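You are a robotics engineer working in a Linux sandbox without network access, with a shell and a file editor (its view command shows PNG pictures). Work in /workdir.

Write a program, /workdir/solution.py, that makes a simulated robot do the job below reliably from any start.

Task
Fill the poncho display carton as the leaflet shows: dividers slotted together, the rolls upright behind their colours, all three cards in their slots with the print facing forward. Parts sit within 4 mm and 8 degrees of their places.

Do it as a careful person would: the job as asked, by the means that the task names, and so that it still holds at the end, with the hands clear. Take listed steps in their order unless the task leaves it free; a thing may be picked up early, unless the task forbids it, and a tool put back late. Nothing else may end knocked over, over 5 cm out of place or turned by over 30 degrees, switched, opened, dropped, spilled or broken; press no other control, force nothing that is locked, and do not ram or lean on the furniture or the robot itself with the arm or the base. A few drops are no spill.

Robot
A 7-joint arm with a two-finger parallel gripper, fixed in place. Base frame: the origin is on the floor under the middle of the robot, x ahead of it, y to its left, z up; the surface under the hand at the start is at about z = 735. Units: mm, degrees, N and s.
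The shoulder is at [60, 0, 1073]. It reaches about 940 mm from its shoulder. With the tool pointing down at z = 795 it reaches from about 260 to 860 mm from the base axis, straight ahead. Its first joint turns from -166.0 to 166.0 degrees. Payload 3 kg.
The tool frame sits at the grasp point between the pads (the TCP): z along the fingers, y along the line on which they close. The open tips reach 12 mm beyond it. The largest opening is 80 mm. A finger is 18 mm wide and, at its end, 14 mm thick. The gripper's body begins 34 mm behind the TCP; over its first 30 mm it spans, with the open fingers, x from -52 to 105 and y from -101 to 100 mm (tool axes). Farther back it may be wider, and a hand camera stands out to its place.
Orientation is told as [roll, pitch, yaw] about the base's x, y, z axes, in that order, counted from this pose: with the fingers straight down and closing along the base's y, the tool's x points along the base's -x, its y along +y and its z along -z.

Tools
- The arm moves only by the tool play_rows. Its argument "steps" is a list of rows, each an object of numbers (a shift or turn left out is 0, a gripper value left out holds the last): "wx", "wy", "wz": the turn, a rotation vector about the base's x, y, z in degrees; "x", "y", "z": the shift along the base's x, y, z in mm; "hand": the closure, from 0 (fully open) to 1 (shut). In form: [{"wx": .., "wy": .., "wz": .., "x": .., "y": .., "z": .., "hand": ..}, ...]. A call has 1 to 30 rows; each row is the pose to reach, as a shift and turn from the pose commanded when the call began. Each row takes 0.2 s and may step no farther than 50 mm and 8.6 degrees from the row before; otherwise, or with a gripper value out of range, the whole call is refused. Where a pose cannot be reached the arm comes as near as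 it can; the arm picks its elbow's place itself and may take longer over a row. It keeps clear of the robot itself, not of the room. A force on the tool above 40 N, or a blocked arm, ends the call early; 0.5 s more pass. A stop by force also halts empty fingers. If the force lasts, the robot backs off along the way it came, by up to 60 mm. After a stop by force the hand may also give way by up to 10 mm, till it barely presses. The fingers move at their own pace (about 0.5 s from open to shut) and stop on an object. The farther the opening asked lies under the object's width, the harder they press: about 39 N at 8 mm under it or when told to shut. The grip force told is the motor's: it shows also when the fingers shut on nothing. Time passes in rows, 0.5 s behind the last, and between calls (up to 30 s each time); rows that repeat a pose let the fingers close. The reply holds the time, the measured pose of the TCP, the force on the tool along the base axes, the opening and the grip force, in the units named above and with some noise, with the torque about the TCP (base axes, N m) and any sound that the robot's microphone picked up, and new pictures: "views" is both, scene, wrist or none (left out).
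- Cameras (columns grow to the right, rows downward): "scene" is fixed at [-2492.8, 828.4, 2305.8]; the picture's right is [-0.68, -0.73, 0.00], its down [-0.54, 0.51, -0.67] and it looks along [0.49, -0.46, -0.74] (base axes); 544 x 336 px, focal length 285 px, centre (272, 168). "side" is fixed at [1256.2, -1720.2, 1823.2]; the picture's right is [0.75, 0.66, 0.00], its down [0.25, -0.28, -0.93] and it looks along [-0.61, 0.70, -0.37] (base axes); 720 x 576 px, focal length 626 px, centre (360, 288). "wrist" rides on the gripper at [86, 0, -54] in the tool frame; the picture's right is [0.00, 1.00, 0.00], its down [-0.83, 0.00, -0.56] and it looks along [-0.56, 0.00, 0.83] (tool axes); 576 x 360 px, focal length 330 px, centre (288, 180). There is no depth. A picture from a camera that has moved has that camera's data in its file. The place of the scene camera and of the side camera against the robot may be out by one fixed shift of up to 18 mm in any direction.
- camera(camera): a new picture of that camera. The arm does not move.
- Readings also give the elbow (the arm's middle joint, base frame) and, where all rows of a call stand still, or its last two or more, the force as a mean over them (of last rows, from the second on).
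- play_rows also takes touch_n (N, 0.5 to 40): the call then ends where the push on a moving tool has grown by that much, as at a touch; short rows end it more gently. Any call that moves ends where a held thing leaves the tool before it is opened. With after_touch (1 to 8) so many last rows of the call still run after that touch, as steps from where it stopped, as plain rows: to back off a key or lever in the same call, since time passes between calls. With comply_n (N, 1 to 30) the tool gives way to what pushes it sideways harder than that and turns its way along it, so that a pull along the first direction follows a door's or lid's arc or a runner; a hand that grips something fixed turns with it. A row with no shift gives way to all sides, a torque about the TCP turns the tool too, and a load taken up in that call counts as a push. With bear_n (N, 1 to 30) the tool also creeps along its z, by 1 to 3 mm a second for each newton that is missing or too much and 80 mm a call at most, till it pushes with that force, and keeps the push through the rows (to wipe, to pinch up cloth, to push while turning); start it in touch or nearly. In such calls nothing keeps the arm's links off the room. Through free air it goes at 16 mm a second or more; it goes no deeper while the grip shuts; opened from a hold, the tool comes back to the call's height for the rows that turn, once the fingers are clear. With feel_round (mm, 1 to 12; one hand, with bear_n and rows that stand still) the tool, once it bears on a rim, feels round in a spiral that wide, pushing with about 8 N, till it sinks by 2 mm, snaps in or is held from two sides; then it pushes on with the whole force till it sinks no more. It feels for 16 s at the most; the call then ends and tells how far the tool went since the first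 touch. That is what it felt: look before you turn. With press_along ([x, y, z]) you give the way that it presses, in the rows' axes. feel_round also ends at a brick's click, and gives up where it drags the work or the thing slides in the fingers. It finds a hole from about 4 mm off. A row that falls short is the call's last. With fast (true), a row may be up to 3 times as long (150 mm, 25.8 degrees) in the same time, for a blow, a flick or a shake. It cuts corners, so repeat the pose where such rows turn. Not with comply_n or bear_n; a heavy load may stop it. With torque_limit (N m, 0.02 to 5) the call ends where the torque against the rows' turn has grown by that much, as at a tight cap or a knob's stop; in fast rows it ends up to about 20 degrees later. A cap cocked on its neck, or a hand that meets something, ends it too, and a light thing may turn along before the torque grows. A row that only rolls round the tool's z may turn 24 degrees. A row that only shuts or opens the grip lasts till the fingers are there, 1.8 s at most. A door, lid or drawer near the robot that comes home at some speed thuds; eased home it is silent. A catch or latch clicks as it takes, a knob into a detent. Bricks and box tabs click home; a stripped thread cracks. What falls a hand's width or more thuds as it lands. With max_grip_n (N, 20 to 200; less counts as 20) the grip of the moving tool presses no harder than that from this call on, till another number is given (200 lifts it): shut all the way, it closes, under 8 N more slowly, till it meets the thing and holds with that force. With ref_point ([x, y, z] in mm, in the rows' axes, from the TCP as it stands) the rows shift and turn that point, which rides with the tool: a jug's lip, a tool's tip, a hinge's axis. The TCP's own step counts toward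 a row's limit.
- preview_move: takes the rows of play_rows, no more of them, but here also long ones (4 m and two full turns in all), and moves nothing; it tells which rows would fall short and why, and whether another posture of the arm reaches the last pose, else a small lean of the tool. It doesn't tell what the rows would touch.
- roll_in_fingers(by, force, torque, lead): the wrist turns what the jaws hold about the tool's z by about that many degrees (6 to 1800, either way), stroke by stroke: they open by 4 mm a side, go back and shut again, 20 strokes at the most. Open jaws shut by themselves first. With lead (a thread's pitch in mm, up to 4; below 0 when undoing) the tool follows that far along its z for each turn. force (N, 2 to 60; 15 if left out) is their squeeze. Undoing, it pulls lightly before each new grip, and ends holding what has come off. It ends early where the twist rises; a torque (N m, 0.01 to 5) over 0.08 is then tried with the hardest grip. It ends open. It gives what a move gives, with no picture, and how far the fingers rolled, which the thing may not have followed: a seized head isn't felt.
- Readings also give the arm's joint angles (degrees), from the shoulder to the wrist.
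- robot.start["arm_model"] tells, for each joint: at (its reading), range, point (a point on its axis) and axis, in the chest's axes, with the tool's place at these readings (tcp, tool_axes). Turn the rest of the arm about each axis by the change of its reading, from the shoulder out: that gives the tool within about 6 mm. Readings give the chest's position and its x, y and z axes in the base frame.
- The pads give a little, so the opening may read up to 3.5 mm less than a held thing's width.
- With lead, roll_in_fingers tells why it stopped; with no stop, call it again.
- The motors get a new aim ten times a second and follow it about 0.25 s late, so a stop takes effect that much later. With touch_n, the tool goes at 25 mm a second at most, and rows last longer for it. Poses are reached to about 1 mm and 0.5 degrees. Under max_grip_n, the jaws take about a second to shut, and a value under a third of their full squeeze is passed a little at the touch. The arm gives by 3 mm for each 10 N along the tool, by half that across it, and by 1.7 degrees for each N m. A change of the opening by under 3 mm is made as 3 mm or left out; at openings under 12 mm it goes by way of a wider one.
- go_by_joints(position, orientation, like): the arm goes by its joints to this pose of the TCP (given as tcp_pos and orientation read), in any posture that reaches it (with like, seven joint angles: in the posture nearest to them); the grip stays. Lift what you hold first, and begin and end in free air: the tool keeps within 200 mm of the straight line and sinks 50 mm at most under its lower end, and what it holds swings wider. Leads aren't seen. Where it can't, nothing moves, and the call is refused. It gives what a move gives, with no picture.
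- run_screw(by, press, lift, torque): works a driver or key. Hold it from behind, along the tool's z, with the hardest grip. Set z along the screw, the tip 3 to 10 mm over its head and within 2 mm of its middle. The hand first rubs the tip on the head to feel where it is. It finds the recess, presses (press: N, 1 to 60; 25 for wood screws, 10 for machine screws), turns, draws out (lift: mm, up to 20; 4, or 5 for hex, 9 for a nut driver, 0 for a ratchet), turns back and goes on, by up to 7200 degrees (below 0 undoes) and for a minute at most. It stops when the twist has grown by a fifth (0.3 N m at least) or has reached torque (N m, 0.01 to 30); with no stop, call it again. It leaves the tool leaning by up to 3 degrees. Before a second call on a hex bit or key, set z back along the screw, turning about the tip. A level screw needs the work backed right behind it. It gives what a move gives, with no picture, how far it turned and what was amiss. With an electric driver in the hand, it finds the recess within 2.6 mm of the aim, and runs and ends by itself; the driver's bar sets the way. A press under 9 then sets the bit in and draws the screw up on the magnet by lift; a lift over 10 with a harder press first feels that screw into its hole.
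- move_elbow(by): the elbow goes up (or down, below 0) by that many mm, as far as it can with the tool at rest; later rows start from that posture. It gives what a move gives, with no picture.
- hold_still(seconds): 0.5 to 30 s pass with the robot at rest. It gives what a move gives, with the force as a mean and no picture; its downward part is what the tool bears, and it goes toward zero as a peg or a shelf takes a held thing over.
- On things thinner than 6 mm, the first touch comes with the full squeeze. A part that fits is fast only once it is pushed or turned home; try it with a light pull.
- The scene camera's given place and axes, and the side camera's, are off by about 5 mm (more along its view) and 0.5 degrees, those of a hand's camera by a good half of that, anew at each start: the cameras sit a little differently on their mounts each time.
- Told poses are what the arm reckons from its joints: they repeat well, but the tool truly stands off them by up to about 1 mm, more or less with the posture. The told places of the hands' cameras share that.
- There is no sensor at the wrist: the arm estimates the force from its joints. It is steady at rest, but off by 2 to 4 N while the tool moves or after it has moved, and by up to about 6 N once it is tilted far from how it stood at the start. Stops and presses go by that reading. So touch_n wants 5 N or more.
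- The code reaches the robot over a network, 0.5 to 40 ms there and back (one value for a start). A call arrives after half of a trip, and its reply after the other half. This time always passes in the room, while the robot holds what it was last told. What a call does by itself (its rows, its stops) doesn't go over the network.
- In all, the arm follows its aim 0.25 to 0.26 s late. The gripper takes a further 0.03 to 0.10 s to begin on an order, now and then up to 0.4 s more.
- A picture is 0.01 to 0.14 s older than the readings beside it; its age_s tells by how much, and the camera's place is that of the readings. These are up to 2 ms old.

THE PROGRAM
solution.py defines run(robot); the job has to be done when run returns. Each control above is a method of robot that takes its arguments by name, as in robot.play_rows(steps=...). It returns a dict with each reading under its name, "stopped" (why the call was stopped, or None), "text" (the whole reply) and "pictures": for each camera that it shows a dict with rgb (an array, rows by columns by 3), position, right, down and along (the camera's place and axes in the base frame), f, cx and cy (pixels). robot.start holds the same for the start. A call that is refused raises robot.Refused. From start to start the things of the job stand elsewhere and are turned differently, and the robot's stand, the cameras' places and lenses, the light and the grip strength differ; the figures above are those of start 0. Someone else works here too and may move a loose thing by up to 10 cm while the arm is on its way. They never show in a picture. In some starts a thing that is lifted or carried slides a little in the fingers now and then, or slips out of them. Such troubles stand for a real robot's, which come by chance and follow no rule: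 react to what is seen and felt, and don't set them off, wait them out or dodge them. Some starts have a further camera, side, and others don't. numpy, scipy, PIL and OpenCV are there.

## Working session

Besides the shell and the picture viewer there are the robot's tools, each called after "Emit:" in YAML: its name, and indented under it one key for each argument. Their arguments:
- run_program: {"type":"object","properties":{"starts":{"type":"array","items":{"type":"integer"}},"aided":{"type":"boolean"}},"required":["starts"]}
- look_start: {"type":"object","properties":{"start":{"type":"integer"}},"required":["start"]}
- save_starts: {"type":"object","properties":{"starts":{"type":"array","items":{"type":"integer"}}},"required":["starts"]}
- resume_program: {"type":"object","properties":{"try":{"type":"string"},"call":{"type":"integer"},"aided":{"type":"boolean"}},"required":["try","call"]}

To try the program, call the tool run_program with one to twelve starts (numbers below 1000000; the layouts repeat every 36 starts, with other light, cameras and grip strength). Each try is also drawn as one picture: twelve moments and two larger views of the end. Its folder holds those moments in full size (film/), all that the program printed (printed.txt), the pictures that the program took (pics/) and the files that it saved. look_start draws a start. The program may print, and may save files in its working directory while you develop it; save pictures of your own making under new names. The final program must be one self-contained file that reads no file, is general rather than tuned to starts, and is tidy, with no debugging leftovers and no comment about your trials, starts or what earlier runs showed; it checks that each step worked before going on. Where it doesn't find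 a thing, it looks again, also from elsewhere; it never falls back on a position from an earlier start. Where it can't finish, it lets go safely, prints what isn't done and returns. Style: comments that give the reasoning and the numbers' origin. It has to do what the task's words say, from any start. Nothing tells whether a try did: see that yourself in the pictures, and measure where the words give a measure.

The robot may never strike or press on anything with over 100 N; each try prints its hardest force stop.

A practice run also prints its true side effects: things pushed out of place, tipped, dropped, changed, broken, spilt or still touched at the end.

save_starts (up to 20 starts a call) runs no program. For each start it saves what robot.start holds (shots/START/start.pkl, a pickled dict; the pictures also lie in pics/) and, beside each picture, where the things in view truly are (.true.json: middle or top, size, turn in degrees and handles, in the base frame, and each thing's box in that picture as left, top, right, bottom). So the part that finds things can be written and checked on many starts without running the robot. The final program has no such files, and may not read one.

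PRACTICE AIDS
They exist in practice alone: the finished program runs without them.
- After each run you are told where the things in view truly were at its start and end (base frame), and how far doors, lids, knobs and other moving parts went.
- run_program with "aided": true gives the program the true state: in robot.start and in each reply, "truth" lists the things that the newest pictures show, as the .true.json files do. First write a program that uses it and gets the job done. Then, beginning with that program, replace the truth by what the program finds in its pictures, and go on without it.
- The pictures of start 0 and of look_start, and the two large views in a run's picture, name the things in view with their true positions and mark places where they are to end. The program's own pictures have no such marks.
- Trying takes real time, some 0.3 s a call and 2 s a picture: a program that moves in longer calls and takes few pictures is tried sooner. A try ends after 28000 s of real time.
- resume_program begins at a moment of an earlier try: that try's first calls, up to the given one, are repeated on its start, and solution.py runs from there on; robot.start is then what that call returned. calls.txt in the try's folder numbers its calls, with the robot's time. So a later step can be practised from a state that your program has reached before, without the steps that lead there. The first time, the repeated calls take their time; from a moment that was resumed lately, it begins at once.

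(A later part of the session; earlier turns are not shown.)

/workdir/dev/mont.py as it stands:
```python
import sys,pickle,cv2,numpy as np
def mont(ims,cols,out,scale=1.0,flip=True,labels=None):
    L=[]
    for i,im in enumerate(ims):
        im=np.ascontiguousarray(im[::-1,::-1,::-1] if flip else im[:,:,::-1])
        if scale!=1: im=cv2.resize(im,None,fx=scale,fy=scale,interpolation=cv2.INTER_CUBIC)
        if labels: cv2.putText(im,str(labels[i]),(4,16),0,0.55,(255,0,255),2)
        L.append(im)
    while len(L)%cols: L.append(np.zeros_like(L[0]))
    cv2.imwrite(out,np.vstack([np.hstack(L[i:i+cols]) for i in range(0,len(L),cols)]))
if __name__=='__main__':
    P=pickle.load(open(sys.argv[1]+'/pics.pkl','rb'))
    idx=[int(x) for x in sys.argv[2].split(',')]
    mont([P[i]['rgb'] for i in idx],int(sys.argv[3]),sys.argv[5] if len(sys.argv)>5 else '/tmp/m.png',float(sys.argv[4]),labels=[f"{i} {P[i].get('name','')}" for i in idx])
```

```bash
cd /workdir; python3 dev/mont.py runs/005_start0 11,12,13,14,18,19 2 1.3 /tmp/m1.png; python3 dev/mont.py runs/006_start18 8,9,10,13,16,17 2 1.3 /tmp/m2.png;  python3 dev/mont.py runs/007_start18 0,2,4,5,6,7,8,9 2 1.1 /tmp/m3.png
```

```text
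(no output)
```

View /tmp/m1.png

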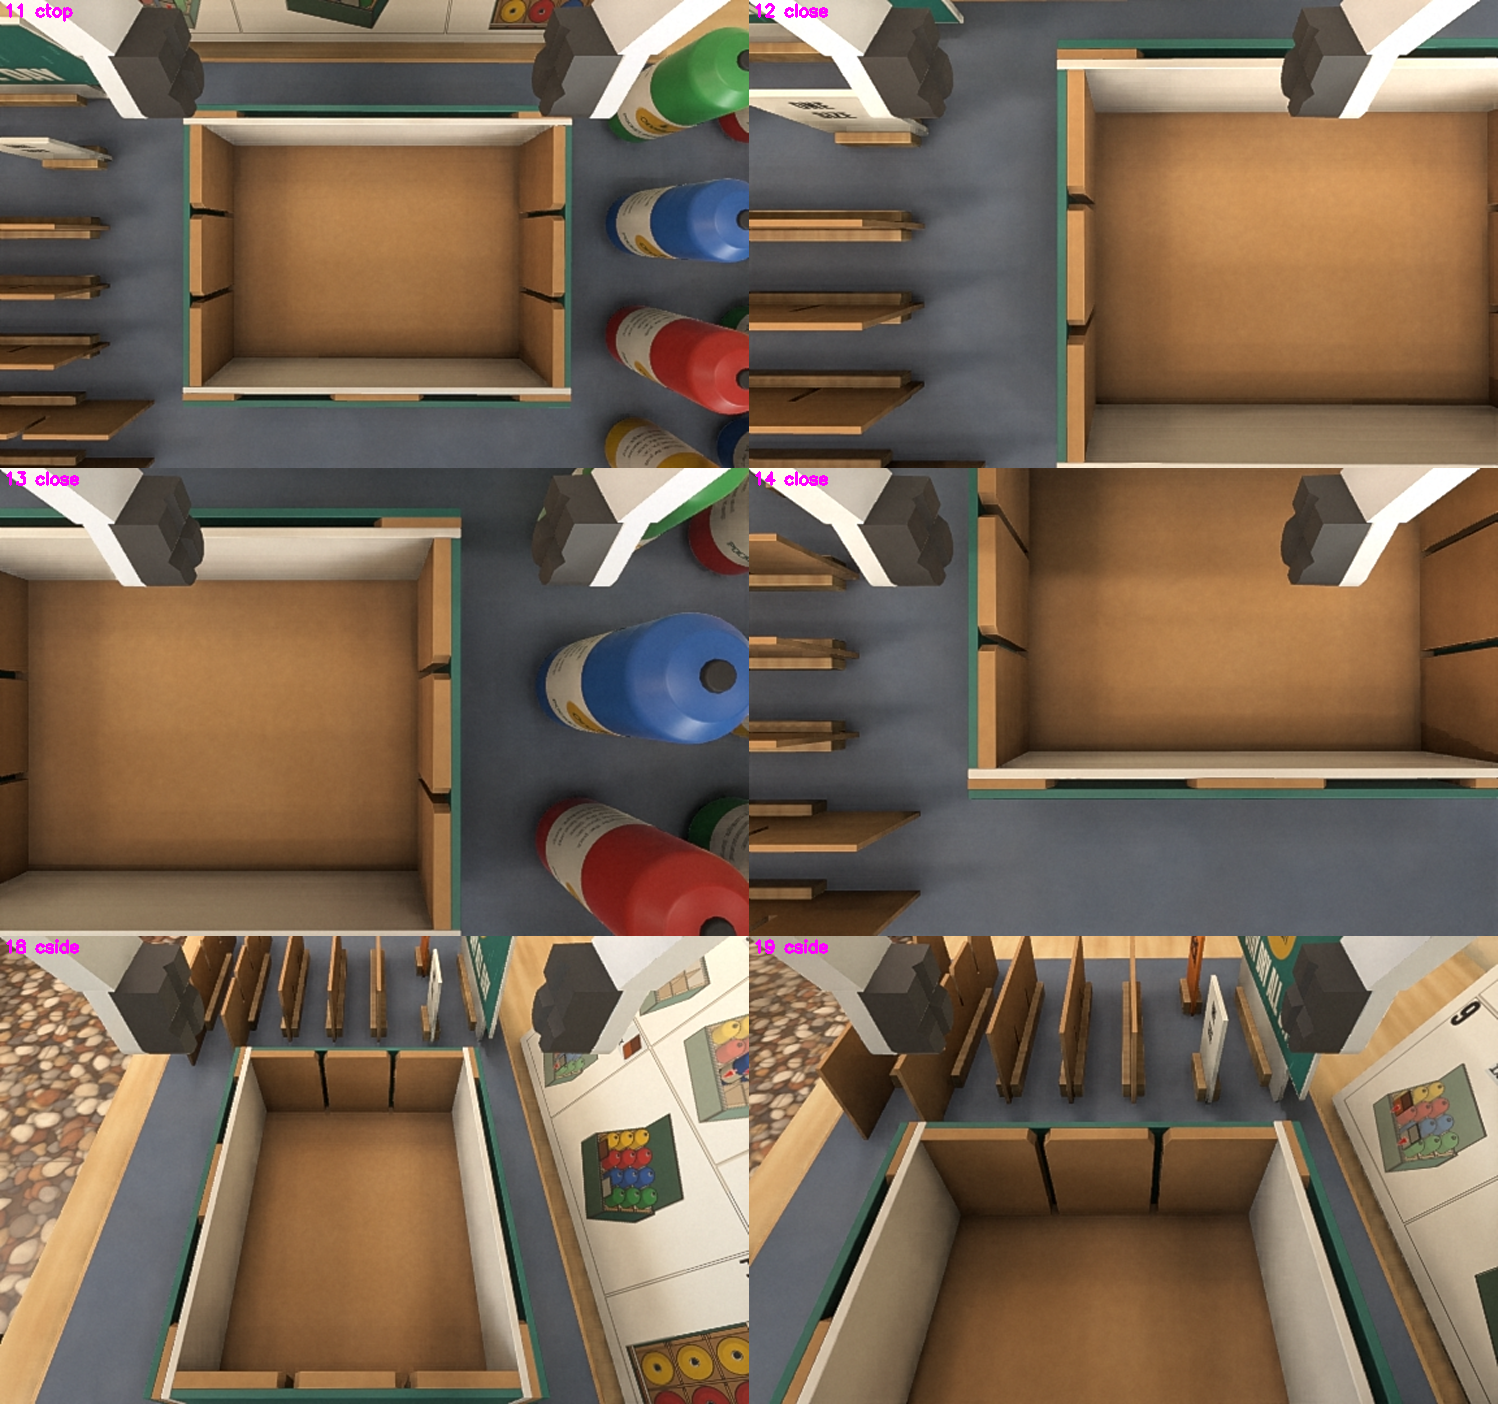

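View /tmp/m2.png

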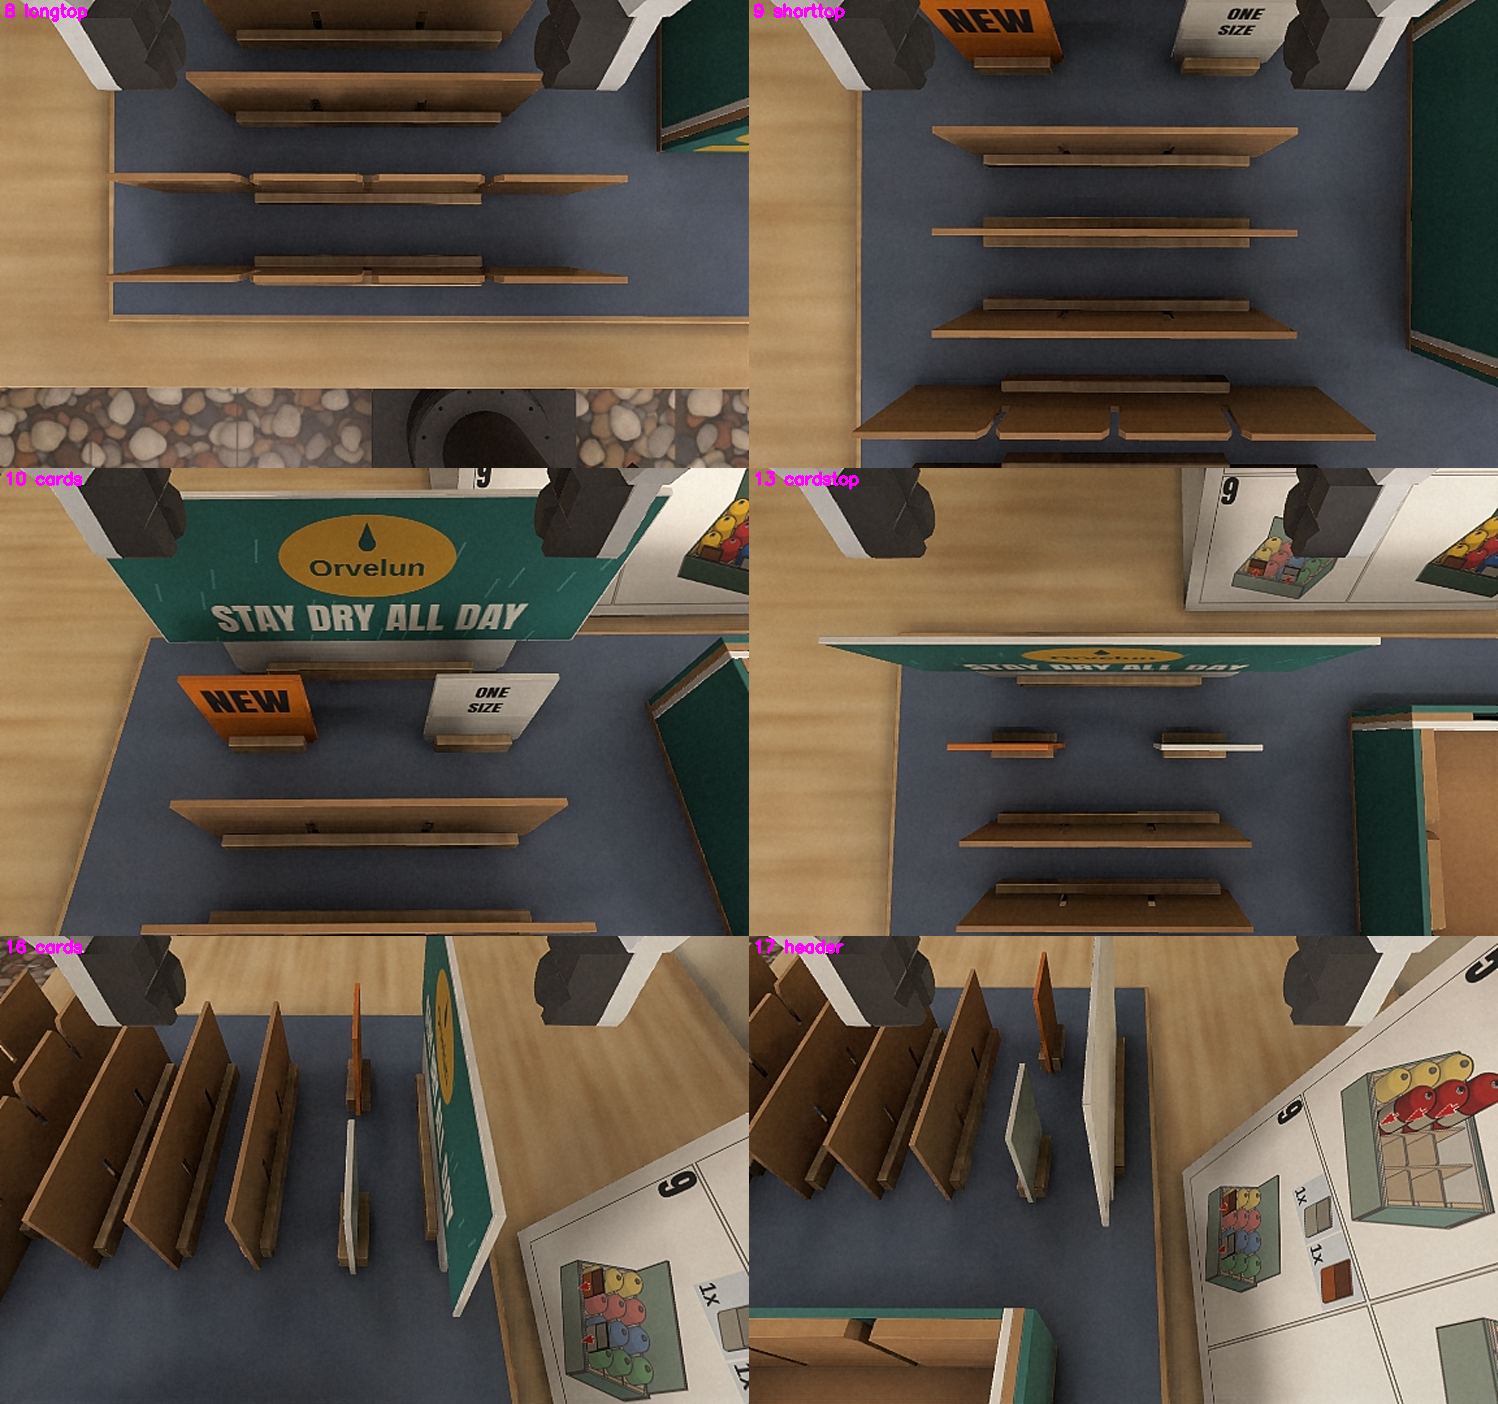

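View /tmp/m3.png

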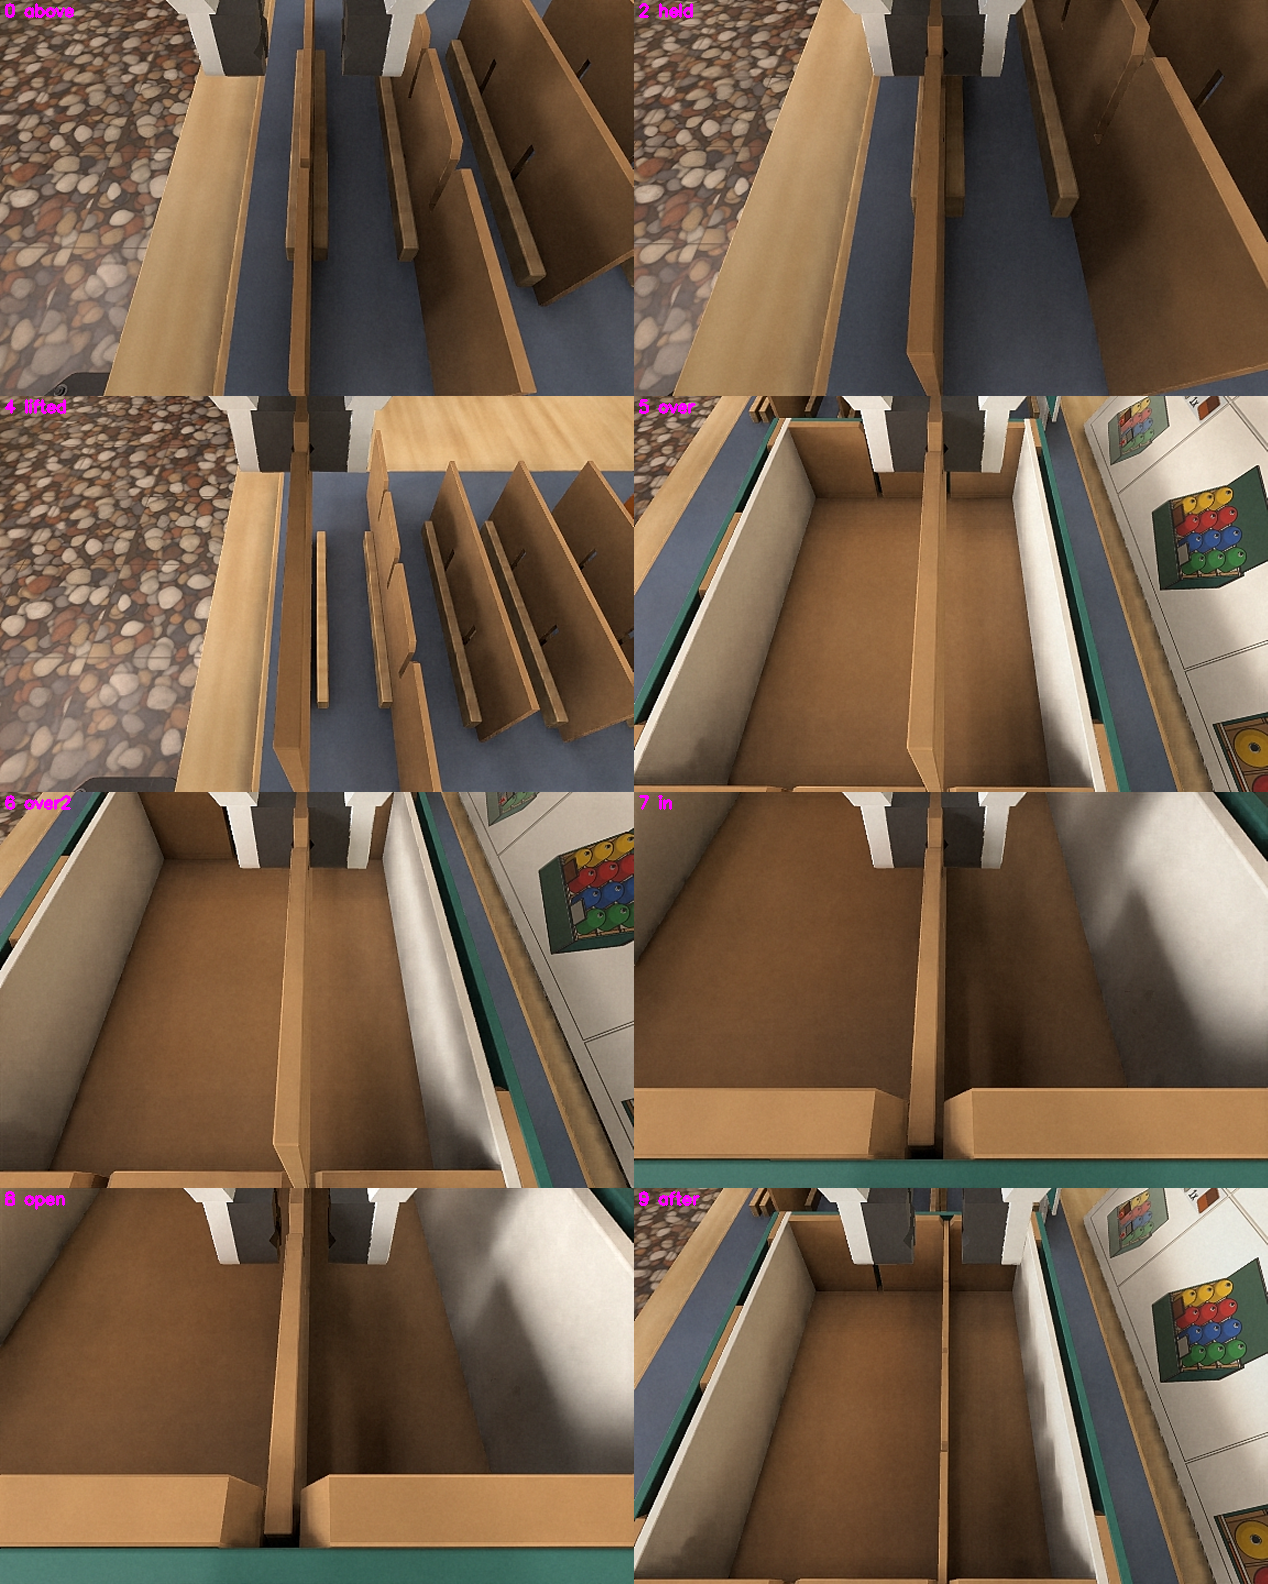

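```bash
cd /workdir; cat > /tmp/a.py <<'E'
import sys; sys.path.insert(0,'dev')
from base import *
from mont import mont
import json
ims=[];lab=[]
for s in range(36):
    d=pickle.load(open(f'shots/{s}/start.pkl','rb')); p=d['pictures']['wrist']; ims.append(p['rgb']); lab.append(s)
    T={}
    for c in ('wrist','scene','side'):
        try:
            for x in json.load(open(f'shots/{s}/pics/000_{c}.true.json'))['things']: T[x['name'],tuple(x['centre'])]=x
        except FileNotFoundError: pass
    L=[x for x in T.values() if 'long' in x['name']]; R=[x for x in T.values() if 'roll' in x['name']]
    L.sort(key=lambda x:np.hypot(*x['centre'][:2]))
    th=0 if s in(32,34) else 45
    W=Rot.from_euler('z',th,degrees=True).as_matrix()
    c=np.array(L[0]['centre'])@W; sh=np.array([60,0,0])@W
    rr=[np.hypot(x['centre'][0]-60,x['centre'][1]) for x in R]
    f=lambda u,v:int(np.hypot(c[0]+u-sh[0],c[1]+v-sh[1]))
    print(s,c,'f',p['f'],p['rgb'].shape[:2],'long',f(0,-35),'short3',f(172,-20),'NEW',f(224,55),'ONE',f(224,-55),'hdr',f(268,0),f(268,-80),'slot',f(239,-275),'rolls',int(min(rr)),int(max(rr)),d['tcp_pos'],L[0]['size'],R[0]['size'])
mont(ims,6,'/tmp/m.png',.5,labels=lab)
E
python3 /tmp/a.py
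```

```text
0 [459.62 325.27 774.  ] f 329.6 (360, 576) long 533 short3 684 NEW 767 ONE 713 hdr 777 743 slot 662 rolls 440 719 [499.2, 229.3, 1015.9] [221.0, 3.0, 56.0] [46.0, 46.0, 100.0]
1 [459.62 325.27 774.  ] f 329.6 (360, 576) long 533 short3 684 NEW 767 ONE 713 hdr 777 743 slot 662 rolls 440 737 [366.8, 422.7, 1006.5] [221.0, 3.0, 56.0] [46.0, 46.0, 100.0]
2 [509.82 324.56 774.  ] f 329.6 (360, 576) long 573 short3 727 NEW 810 ONE 758 hdr 821 789 slot 712 rolls 489 759 [398.5, 304.1, 1060.0] [221.0, 3.0, 56.0] [46.0, 46.0, 100.0]
3 [509.82 324.56 774.  ] f 329.6 (360, 576) long 573 short3 727 NEW 810 ONE 758 hdr 821 789 slot 712 rolls 489 771 [437.4, 211.4, 1024.3] [221.0, 3.0, 56.0] [46.0, 46.0, 100.0]
4 [509.82 275.06 774.  ] f 329.6 (360, 576) long 546 short3 705 NEW 785 ONE 739 hdr 801 772 slot 707 rolls 501 789 [191.3, 335.3, 1085.7] [221.0, 3.0, 56.0] [46.0, 46.0, 100.0]
5 [509.82 275.06 774.  ] f 329.6 (360, 576) long 546 short3 705 NEW 785 ONE 739 hdr 801 772 slot 707 rolls 489 789 [127.9, 537.7, 1077.8] [221.0, 3.0, 56.0] [46.0, 46.0, 100.0]
6 [410.12 325.27 774.  ] f 329.6 (360, 576) long 495 short3 641 NEW 727 ONE 669 hdr 734 697 slot 613 rolls 385 677 [242.4, 410.7, 1007.4] [221.0, 3.0, 56.0] [46.0, 46.0, 100.0]
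7 [560.03 274.36 774.  ] f 329.6 (360, 576) long 589 short3 750 NEW 829 ONE 786 hdr 847 820 slot 757 rolls 549 850 [259.2, 474.0, 1038.5] [221.0, 3.0, 56.0] [46.0, 46.0, 100.0]
8 [509.82 275.06 774.  ] f 329.6 (360, 576) long 546 short3 705 NEW 785 ONE 739 hdr 801 772 slot 707 rolls 484 789 [195.0, 502.6, 1023.6] [221.0, 3.0, 56.0] [46.0, 46.0, 100.0]
9 [560.03 274.36 774.  ] f 329.6 (360, 576) long 589 short3 750 NEW 829 ONE 786 hdr 847 820 slot 757 rolls 549 836 [162.6, 344.6, 1085.2] [221.0, 3.0, 56.0] [46.0, 46.0, 100.0]
10 [560.03 274.36 774.  ] f 329.6 (360, 576) long 589 short3 750 NEW 829 ONE 786 hdr 847 820 slot 757 rolls 549 836 [196.7, 353.3, 1047.6] [221.0, 3.0, 56.0] [46.0, 46.0, 100.0]
11 [509.82 275.06 774.  ] f 329.6 (360, 576) long 546 short3 705 NEW 785 ONE 739 hdr 801 772 slot 707 rolls 501 773 [139.2, 510.5, 1020.4] [221.0, 3.0, 56.0] [46.0, 46.0, 100.0]
12 [409.41 424.97 774.  ] f 329.6 (360, 576) long 567 short3 700 NEW 788 ONE 720 hdr 788 743 slot 635 rolls 392 646 [472.5, 110.1, 1033.8] [221.0, 3.0, 56.0] [46.0, 46.0, 100.0]
13 [509.82 375.47 774.  ] f 329.6 (360, 576) long 604 short3 753 NEW 837 ONE 780 hdr 845 809 slot 720 rolls 481 755 [142.8, 373.0, 1085.4] [221.0, 3.0, 56.0] [46.0, 46.0, 100.0]
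14 [459.62 224.86 774.  ] f 329.6 (360, 576) long 477 short3 638 NEW 717 ONE 675 hdr 735 710 slot 656 rolls 472 765 [404.2, 387.4, 1023.5] [221.0, 3.0, 56.0] [46.0, 46.0, 100.0]
15 [410.12 325.27 774.  ] f 329.6 (360, 576) long 495 short3 641 NEW 727 ONE 669 hdr 734 697 slot 613 rolls 391 677 [196.0, 375.4, 1106.8] [221.0, 3.0, 56.0] [46.0, 46.0, 100.0]
16 [560.03 224.86 774.  ] f 329.6 (360, 576) long 567 short3 732 NEW 808 ONE 771 hdr 829 807 slot 756 rolls 579 871 [378.8, 169.2, 1083.8] [221.0, 3.0, 56.0] [46.0, 46.0, 100.0]
17 [410.12 374.77 774.  ] f 329.6 (360, 576) long 530 short3 670 NEW 757 ONE 693 hdr 760 719 slot 623 rolls 382 660 [85.5, 412.9, 1013.7] [221.0, 3.0, 56.0] [46.0, 46.0, 100.0]
18 [410.12 224.86 774.  ] f 329.6 (360, 576) long 434 short3 593 NEW 673 ONE 628 hdr 689 662 slot 606 rolls 427 722 [144.0, 378.2, 1111.6] [221.0, 3.0, 56.0] [46.0, 46.0, 100.0]
19 [560.03 325.27 774.  ] f 329.6 (360, 576) long 615 short3 772 NEW 853 ONE 804 hdr 867 836 slot 762 rolls 537 835 [391.1, 399.8, 1007.5] [221.0, 3.0, 56.0] [46.0, 46.0, 100.0]
20 [459.62 374.77 774.  ] f 329.6 (360, 576) long 565 short3 710 NEW 796 ONE 736 hdr 802 763 slot 671 rolls 431 707 [431.4, 222.2, 1015.4] [221.0, 3.0, 56.0] [46.0, 46.0, 100.0]
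21 [410.12 325.27 774.  ] f 329.6 (360, 576) long 495 short3 641 NEW 727 ONE 669 hdr 734 697 slot 613 rolls 391 698 [363.8, 168.8, 1110.4] [221.0, 3.0, 56.0] [46.0, 46.0, 100.0]
22 [509.82 375.47 774.  ] f 329.6 (360, 576) long 604 short3 753 NEW 837 ONE 780 hdr 845 809 slot 720 rolls 485 755 [414.4, 128.5, 1007.8] [221.0, 3.0, 56.0] [46.0, 46.0, 100.0]
23 [409.41 424.97 774.  ] f 329.6 (360, 576) long 567 short3 700 NEW 788 ONE 720 hdr 788 743 slot 635 rolls 379 646 [-77.6, 369.5, 1082.8] [221.0, 3.0, 56.0] [46.0, 46.0, 100.0]
24 [509.82 375.47 774.  ] f 329.6 (360, 576) long 604 short3 753 NEW 837 ONE 780 hdr 845 809 slot 720 rolls 481 755 [339.9, 444.6, 1088.8] [221.0, 3.0, 56.0] [46.0, 46.0, 100.0]
25 [560.03 274.36 774.  ] f 329.6 (360, 576) long 589 short3 750 NEW 829 ONE 786 hdr 847 820 slot 757 rolls 559 836 [501.6, 40.5, 1010.5] [221.0, 3.0, 56.0] [46.0, 46.0, 100.0]
26 [409.41 275.06 774.  ] f 329.6 (360, 576) long 463 short3 615 NEW 698 ONE 646 hdr 709 677 slot 607 rolls 407 699 [412.4, 255.5, 1049.8] [221.0, 3.0, 56.0] [46.0, 46.0, 100.0]
27 [459.62 325.27 774.  ] f 329.6 (360, 576) long 533 short3 684 NEW 767 ONE 713 hdr 777 743 slot 662 rolls 440 724 [210.1, 473.7, 1076.4] [221.0, 3.0, 56.0] [46.0, 46.0, 100.0]
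28 [409.41 275.06 774.  ] f 329.6 (360, 576) long 463 short3 615 NEW 698 ONE 646 hdr 709 677 slot 607 rolls 407 715 [156.2, 494.1, 1060.2] [221.0, 3.0, 56.0] [46.0, 46.0, 100.0]
29 [459.62 325.27 774.  ] f 329.6 (360, 576) long 533 short3 684 NEW 767 ONE 713 hdr 777 743 slot 662 rolls 440 733 [366.9, 169.6, 1045.1] [221.0, 3.0, 56.0] [46.0, 46.0, 100.0]
30 [509.82 324.56 774.  ] f 329.6 (360, 576) long 573 short3 727 NEW 810 ONE 758 hdr 821 789 slot 712 rolls 489 771 [195.6, 354.0, 1108.7] [221.0, 3.0, 56.0] [46.0, 46.0, 100.0]
31 [410.12 325.27 774.  ] f 329.6 (360, 576) long 495 short3 641 NEW 727 ONE 669 hdr 734 697 slot 613 rolls 391 680 [392.8, 119.2, 1034.9] [221.0, 3.0, 56.0] [46.0, 46.0, 100.0]
32 [460. 225. 774.] f 329.6 (360, 576) long 442 short3 607 NEW 683 ONE 646 hdr 704 683 slot 640 rolls 476 772 [422.6, -361.3, 1014.4] [221.0, 3.0, 56.0] [46.0, 46.0, 100.0]
33 [509.82 324.56 774.  ] f 329.6 (360, 576) long 573 short3 727 NEW 810 ONE 758 hdr 821 789 slot 712 rolls 488 771 [235.9, 407.7, 1022.3] [221.0, 3.0, 56.0] [46.0, 46.0, 100.0]
34 [460. 225. 774.] f 329.6 (360, 576) long 442 short3 607 NEW 683 ONE 646 hdr 704 683 slot 640 rolls 476 772 [392.8, 42.8, 1049.8] [221.0, 3.0, 56.0] [46.0, 46.0, 100.0]
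35 [460.33 424.97 774.  ] f 329.6 (360, 576) long 601 short3 740 NEW 827 ONE 762 hdr 830 787 slot 684 rolls 429 694 [369.4, 161.6, 1096.3] [221.0, 3.0, 56.0] [46.0, 46.0, 100.0]
```

View /tmp/m.png

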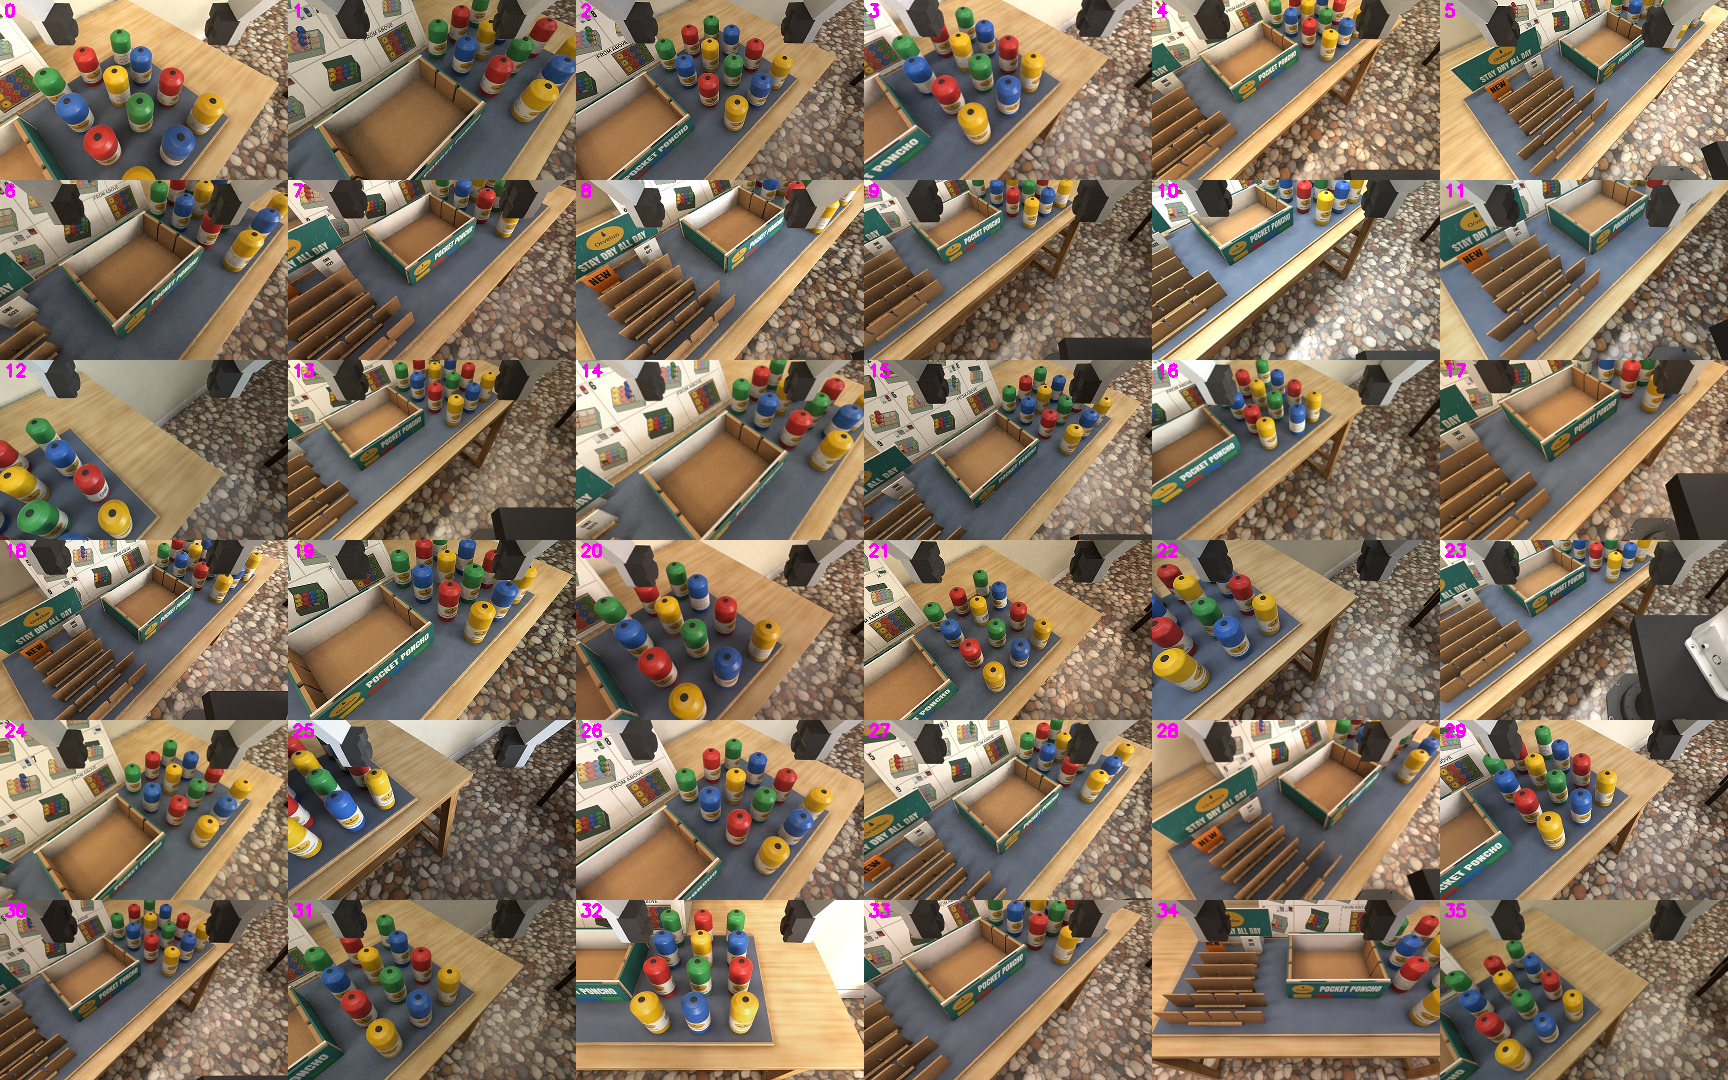

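```bash
cd /workdir; ls runs/007_start18/film runs/005_start0/film; python3 -c "
import cv2
im=cv2.imread('runs/007_start18/film.png'); print(im.shape)
import glob
for f in sorted(glob.glob('runs/007_start18/film/*'))[:3]: print(f, cv2.imread(f).shape)
"; cat runs/007_start18/printed.txt | tail -30; cat runs/007_start18/calls.txt | head -50
```

```text
runs/005_start0/film:
00_0s.png
01_12s.png
02_25s.png
03_33s.png
04_44s.png
05_55s.png
06_67s.png
07_80s.png
08_95s.png
09_101s.png
10_113s.png
11_120s.png

runs/007_start18/film:
00_0s.png
01_5s.png
02_17s.png
03_22s.png
04_28s.png
05_39s.png
06_45s.png
07_56s.png
08_61s.png
09_67s.png
10_78s.png
11_78s.png
(1000, 1280, 3)
runs/007_start18/film/00_0s.png (400, 640, 3)
runs/007_start18/film/01_5s.png (400, 640, 3)
runs/007_start18/film/02_17s.png (400, 640, 3)
   fine pos [574.45 225.57 849.7 ] e [ 0.45  0.57 -0.3 ] [-0.1 -0.   0.1] F [-0.64  0.21  0.5 ] T [0.16 0.11 0.03] w 22.4 0.2 None None
short3 -8 pos [573.46 224.86 834.9 ] e [-0.54 -0.14 -0.1 ] [-0.1 -0.   0.1] F [ 1.06 -0.21  0.1 ] T [0.17 0.35 0.12] w 22.4 0.1 None None
short3 -8 pos [574.03 225.43 824.7 ] e [ 0.03  0.43 -0.3 ] [ 0.2 -0.1 -0.2] F [-0.71 -0.42  0.5 ] T [ 0.23  0.16 -0.01] w 22.4 0.0 None None
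short3 -8 pos [573.89 224.58 815.3 ] e [-0.11 -0.42  0.3 ] [ 0.2 -0.1 -0.2] F [-0.   -0.99  0.7 ] T [ 0.27  0.21 -0.02] w 22.4 0.0 None None
short3 -8 pos [574.38 225.07 805.2 ] e [0.38 0.07 0.2 ] [-0.3  0.1  0.3] F [-0.14 -0.14  0.7 ] T [ 0.05  0.13 -0.01] w 22.4 0.1 None None
short3 -8 pos [573.53 225.5  797.3 ] e [-0.47  0.5   0.3 ] [ 0.2 -0.1 -0.2] F [-0.21 -0.64  0.2 ] T [0.11 0.12 0.04] w 22.4 0.0 None None
pic 10 short3 [246.1 564.9 797.3] [-0.1, -0.2, 134.8] [ 68.7  32.9   3.  116.7  -2.9  30.2 -61.1]
 pos [574.17 224.29 849.  ] e [ 0.17 -0.71 -1.  ] [0.1 0.2 0.2] F [-0.28 -0.28 -0.5 ] T [ 0.18  0.05 -0.14] w 22.4 0.1 None None
 pos [578.55 225.43 850.6 ] e [0.55 0.43 0.6 ] [0.1 0.  0.1] F [-0.35 -0.49  0.2 ] T [0.08 0.16 0.  ] w 22.4 0.0 None None
   fine pos [577.71 225.57 849.7 ] e [-0.29  0.57 -0.3 ] [0.1 0.  0.1] F [-0.57 -0.57 -0.6 ] T [0.11 0.16 0.  ] w 22.4 0.1 None None
   fine pos [578.48 224.36 849.5 ] e [ 0.48 -0.64 -0.5 ] [-0.4  0.2 -0.4] F [-0.85  0.42 -0.1 ] T [0.02 0.16 0.01] w 22.4 0.0 None None
short3 -4 pos [577.71 225.   836.1 ] e [-0.29  0.    1.1 ] [ 0.  -0.5  0.1] F [-0.07 -0.92 -0.3 ] T [0.28 0.13 0.19] w 22.4 0.1 None None
short3 -4 pos [577.85 225.28 824.7 ] e [-0.15  0.28 -0.3 ] [0.1 0.  0.1] F [ 1.06 -0.64  1.2 ] T [ 0.23  0.27 -0.01] w 22.4 0.1 None None
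short3 -4 pos [578.13 224.58 814.6 ] e [ 0.13 -0.42 -0.4 ] [0.1 0.  0.1] F [-0.07 -0.78 -1.  ] T [ 0.09  0.11 -0.06] w 22.4 0.1 None None
short3 -4 pos [577.78 224.51 805.  ] e [-0.22 -0.49  0.  ] [0.1 0.  0.1] F [-0.42 -0.28  0.2 ] T [0.08 0.19 0.02] w 22.4 0.0 None None
short3 -4 pos [578.06 225.5  797.4 ] e [0.06 0.5  0.4 ] [-0.3  0.2 -0.4] F [ 0.07 -0.49 -0.1 ] T [0.19 0.11 0.06] w 22.4 0.1 None None
pic 11 short3 [249.3 568.1 797.5] [0.1, 0.3, 134.6] [ 67.9  33.6   3.6 115.4  -4.3  31.4 -60.1]
 pos [577.92 225.07 849.6 ] e [-0.08  0.07 -0.4 ] [0.1 0.1 0.1] F [0.   0.14 0.  ] T [0.18 0.12 0.13] w 22.4 0.1 None None
 pos [582.44 225.35 850.1 ] e [0.44 0.35 0.1 ] [0.1 0.1 0.1] F [-0.64  0.07 -0.4 ] T [ 0.23 -0.    0.1 ] w 22.4 0.0 None None
   fine pos [582.3  225.21 850.1 ] e [0.3  0.21 0.1 ] [0.1 0.  0.1] F [-0.49  0.21 -0.5 ] T [0.21 0.03 0.09] w 22.4 0.1 None None
   fine pos [581.31 224.08 850.  ] e [-0.69 -0.92  0.  ] [0.1 0.1 0.1] F [-0.35  0.35 -0.1 ] T [0.13 0.06 0.12] w 22.4 0.1 None None
short3 0 pos [581.74 225.35 834.8 ] e [-0.26  0.35 -0.2 ] [-0.3 -0.2 -0.3] F [0.35 0.49 0.1 ] T [0.07 0.01 0.12] w 22.4 0.1 None None
short3 0 pos [581.88 225.78 825.1 ] e [-0.12  0.78  0.1 ] [-0.3 -0.2 -0.3] F [-0.07  0.07  0.3 ] T [0.22 0.22 0.18] w 22.4 0.1 None None
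short3 0 pos [582.23 224.29 815.  ] e [ 0.23 -0.71  0.  ] [0.3 0.2 0.2] F [ 0.14 -0.42 -0.4 ] T [0.07 0.37 0.11] w 22.4 0.0 None None
short3 0 pos [581.74 224.93 805.  ] e [-0.26 -0.07  0.  ] [0.3 0.1 0.2] F [ 0.35 -0.07  0.3 ] T [0.11 0.26 0.17] w 22.4 0.1 None None
short3 0 pos [582.02 224.65 797.2 ] e [ 0.02 -0.35  0.2 ] [-0.3 -0.1 -0.2] F [ 0.14 -0.71  0.5 ] T [0.23 0.17 0.27] w 22.4 0.1 None None
pic 12 short3 [252.6 570.5 797.4] [-0.2, 0.3, 134.8] [ 68.5  33.8   2.8 115.   -3.7  31.3 -60.9]
 pos [581.81 225.43 849.9 ] e [-0.19  0.43 -0.1 ] [-0.1  0.2 -0.2] F [ 0.42 -0.99 -0.5 ] T [0.15 0.15 0.09] w 22.4 0.0 None None
 pos [582.37 224.58 949.9 ] e [ 0.37 -0.42 -0.1 ] [0.  0.  0.4] F [-0.99 -0.85 -0.5 ] T [ 0.23 -0.03  0.05] w 22.4 0.1 None None
pic 13 end [252.6 570.6 949.7] [0.0, 0.0, 135.4] [ 65.7  17.4   5.9 114.4  -2.3  48.4 -62.5]
1 3.9 s play_rows
2 5.3 s go_by_joints
3 6.4 s hold_still
4 7.7 s play_rows
5 8.4 s play_rows
6 9.1 s play_rows
7 10.1 s hold_still
8 10.1 s camera
9 10.8 s play_rows
10 11.5 s play_rows
11 12.2 s play_rows
12 13.2 s hold_still
13 13.3 s camera
14 14.0 s play_rows
15 15.0 s hold_still
16 15.0 s camera
17 15.7 s play_rows
18 16.7 s play_rows
19 17.4 s play_rows
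20 18.2 s play_rows
21 19.2 s play_rows
22 19.9 s play_rows
23 20.6 s play_rows
24 21.3 s play_rows
25 22.3 s hold_still
26 22.3 s camera
27 24.0 s play_rows
28 25.0 s hold_still
29 25.0 s camera
30 27.1 s play_rows
31 27.9 s play_rows
32 28.6 s play_rows
33 29.3 s play_rows
34 30.3 s hold_still
35 30.3 s camera
36 31.0 s play_rows
37 31.7 s play_rows
38 32.4 s play_rows
39 33.1 s play_rows
40 34.2 s hold_still
41 34.2 s camera
42 35.1 s play_rows
43 35.8 s play_rows
44 36.6 s play_rows
45 37.7 s play_rows
46 39.0 s play_rows
47 39.9 s play_rows
48 40.6 s play_rows
49 41.7 s play_rows
50 42.7 s hold_still
```

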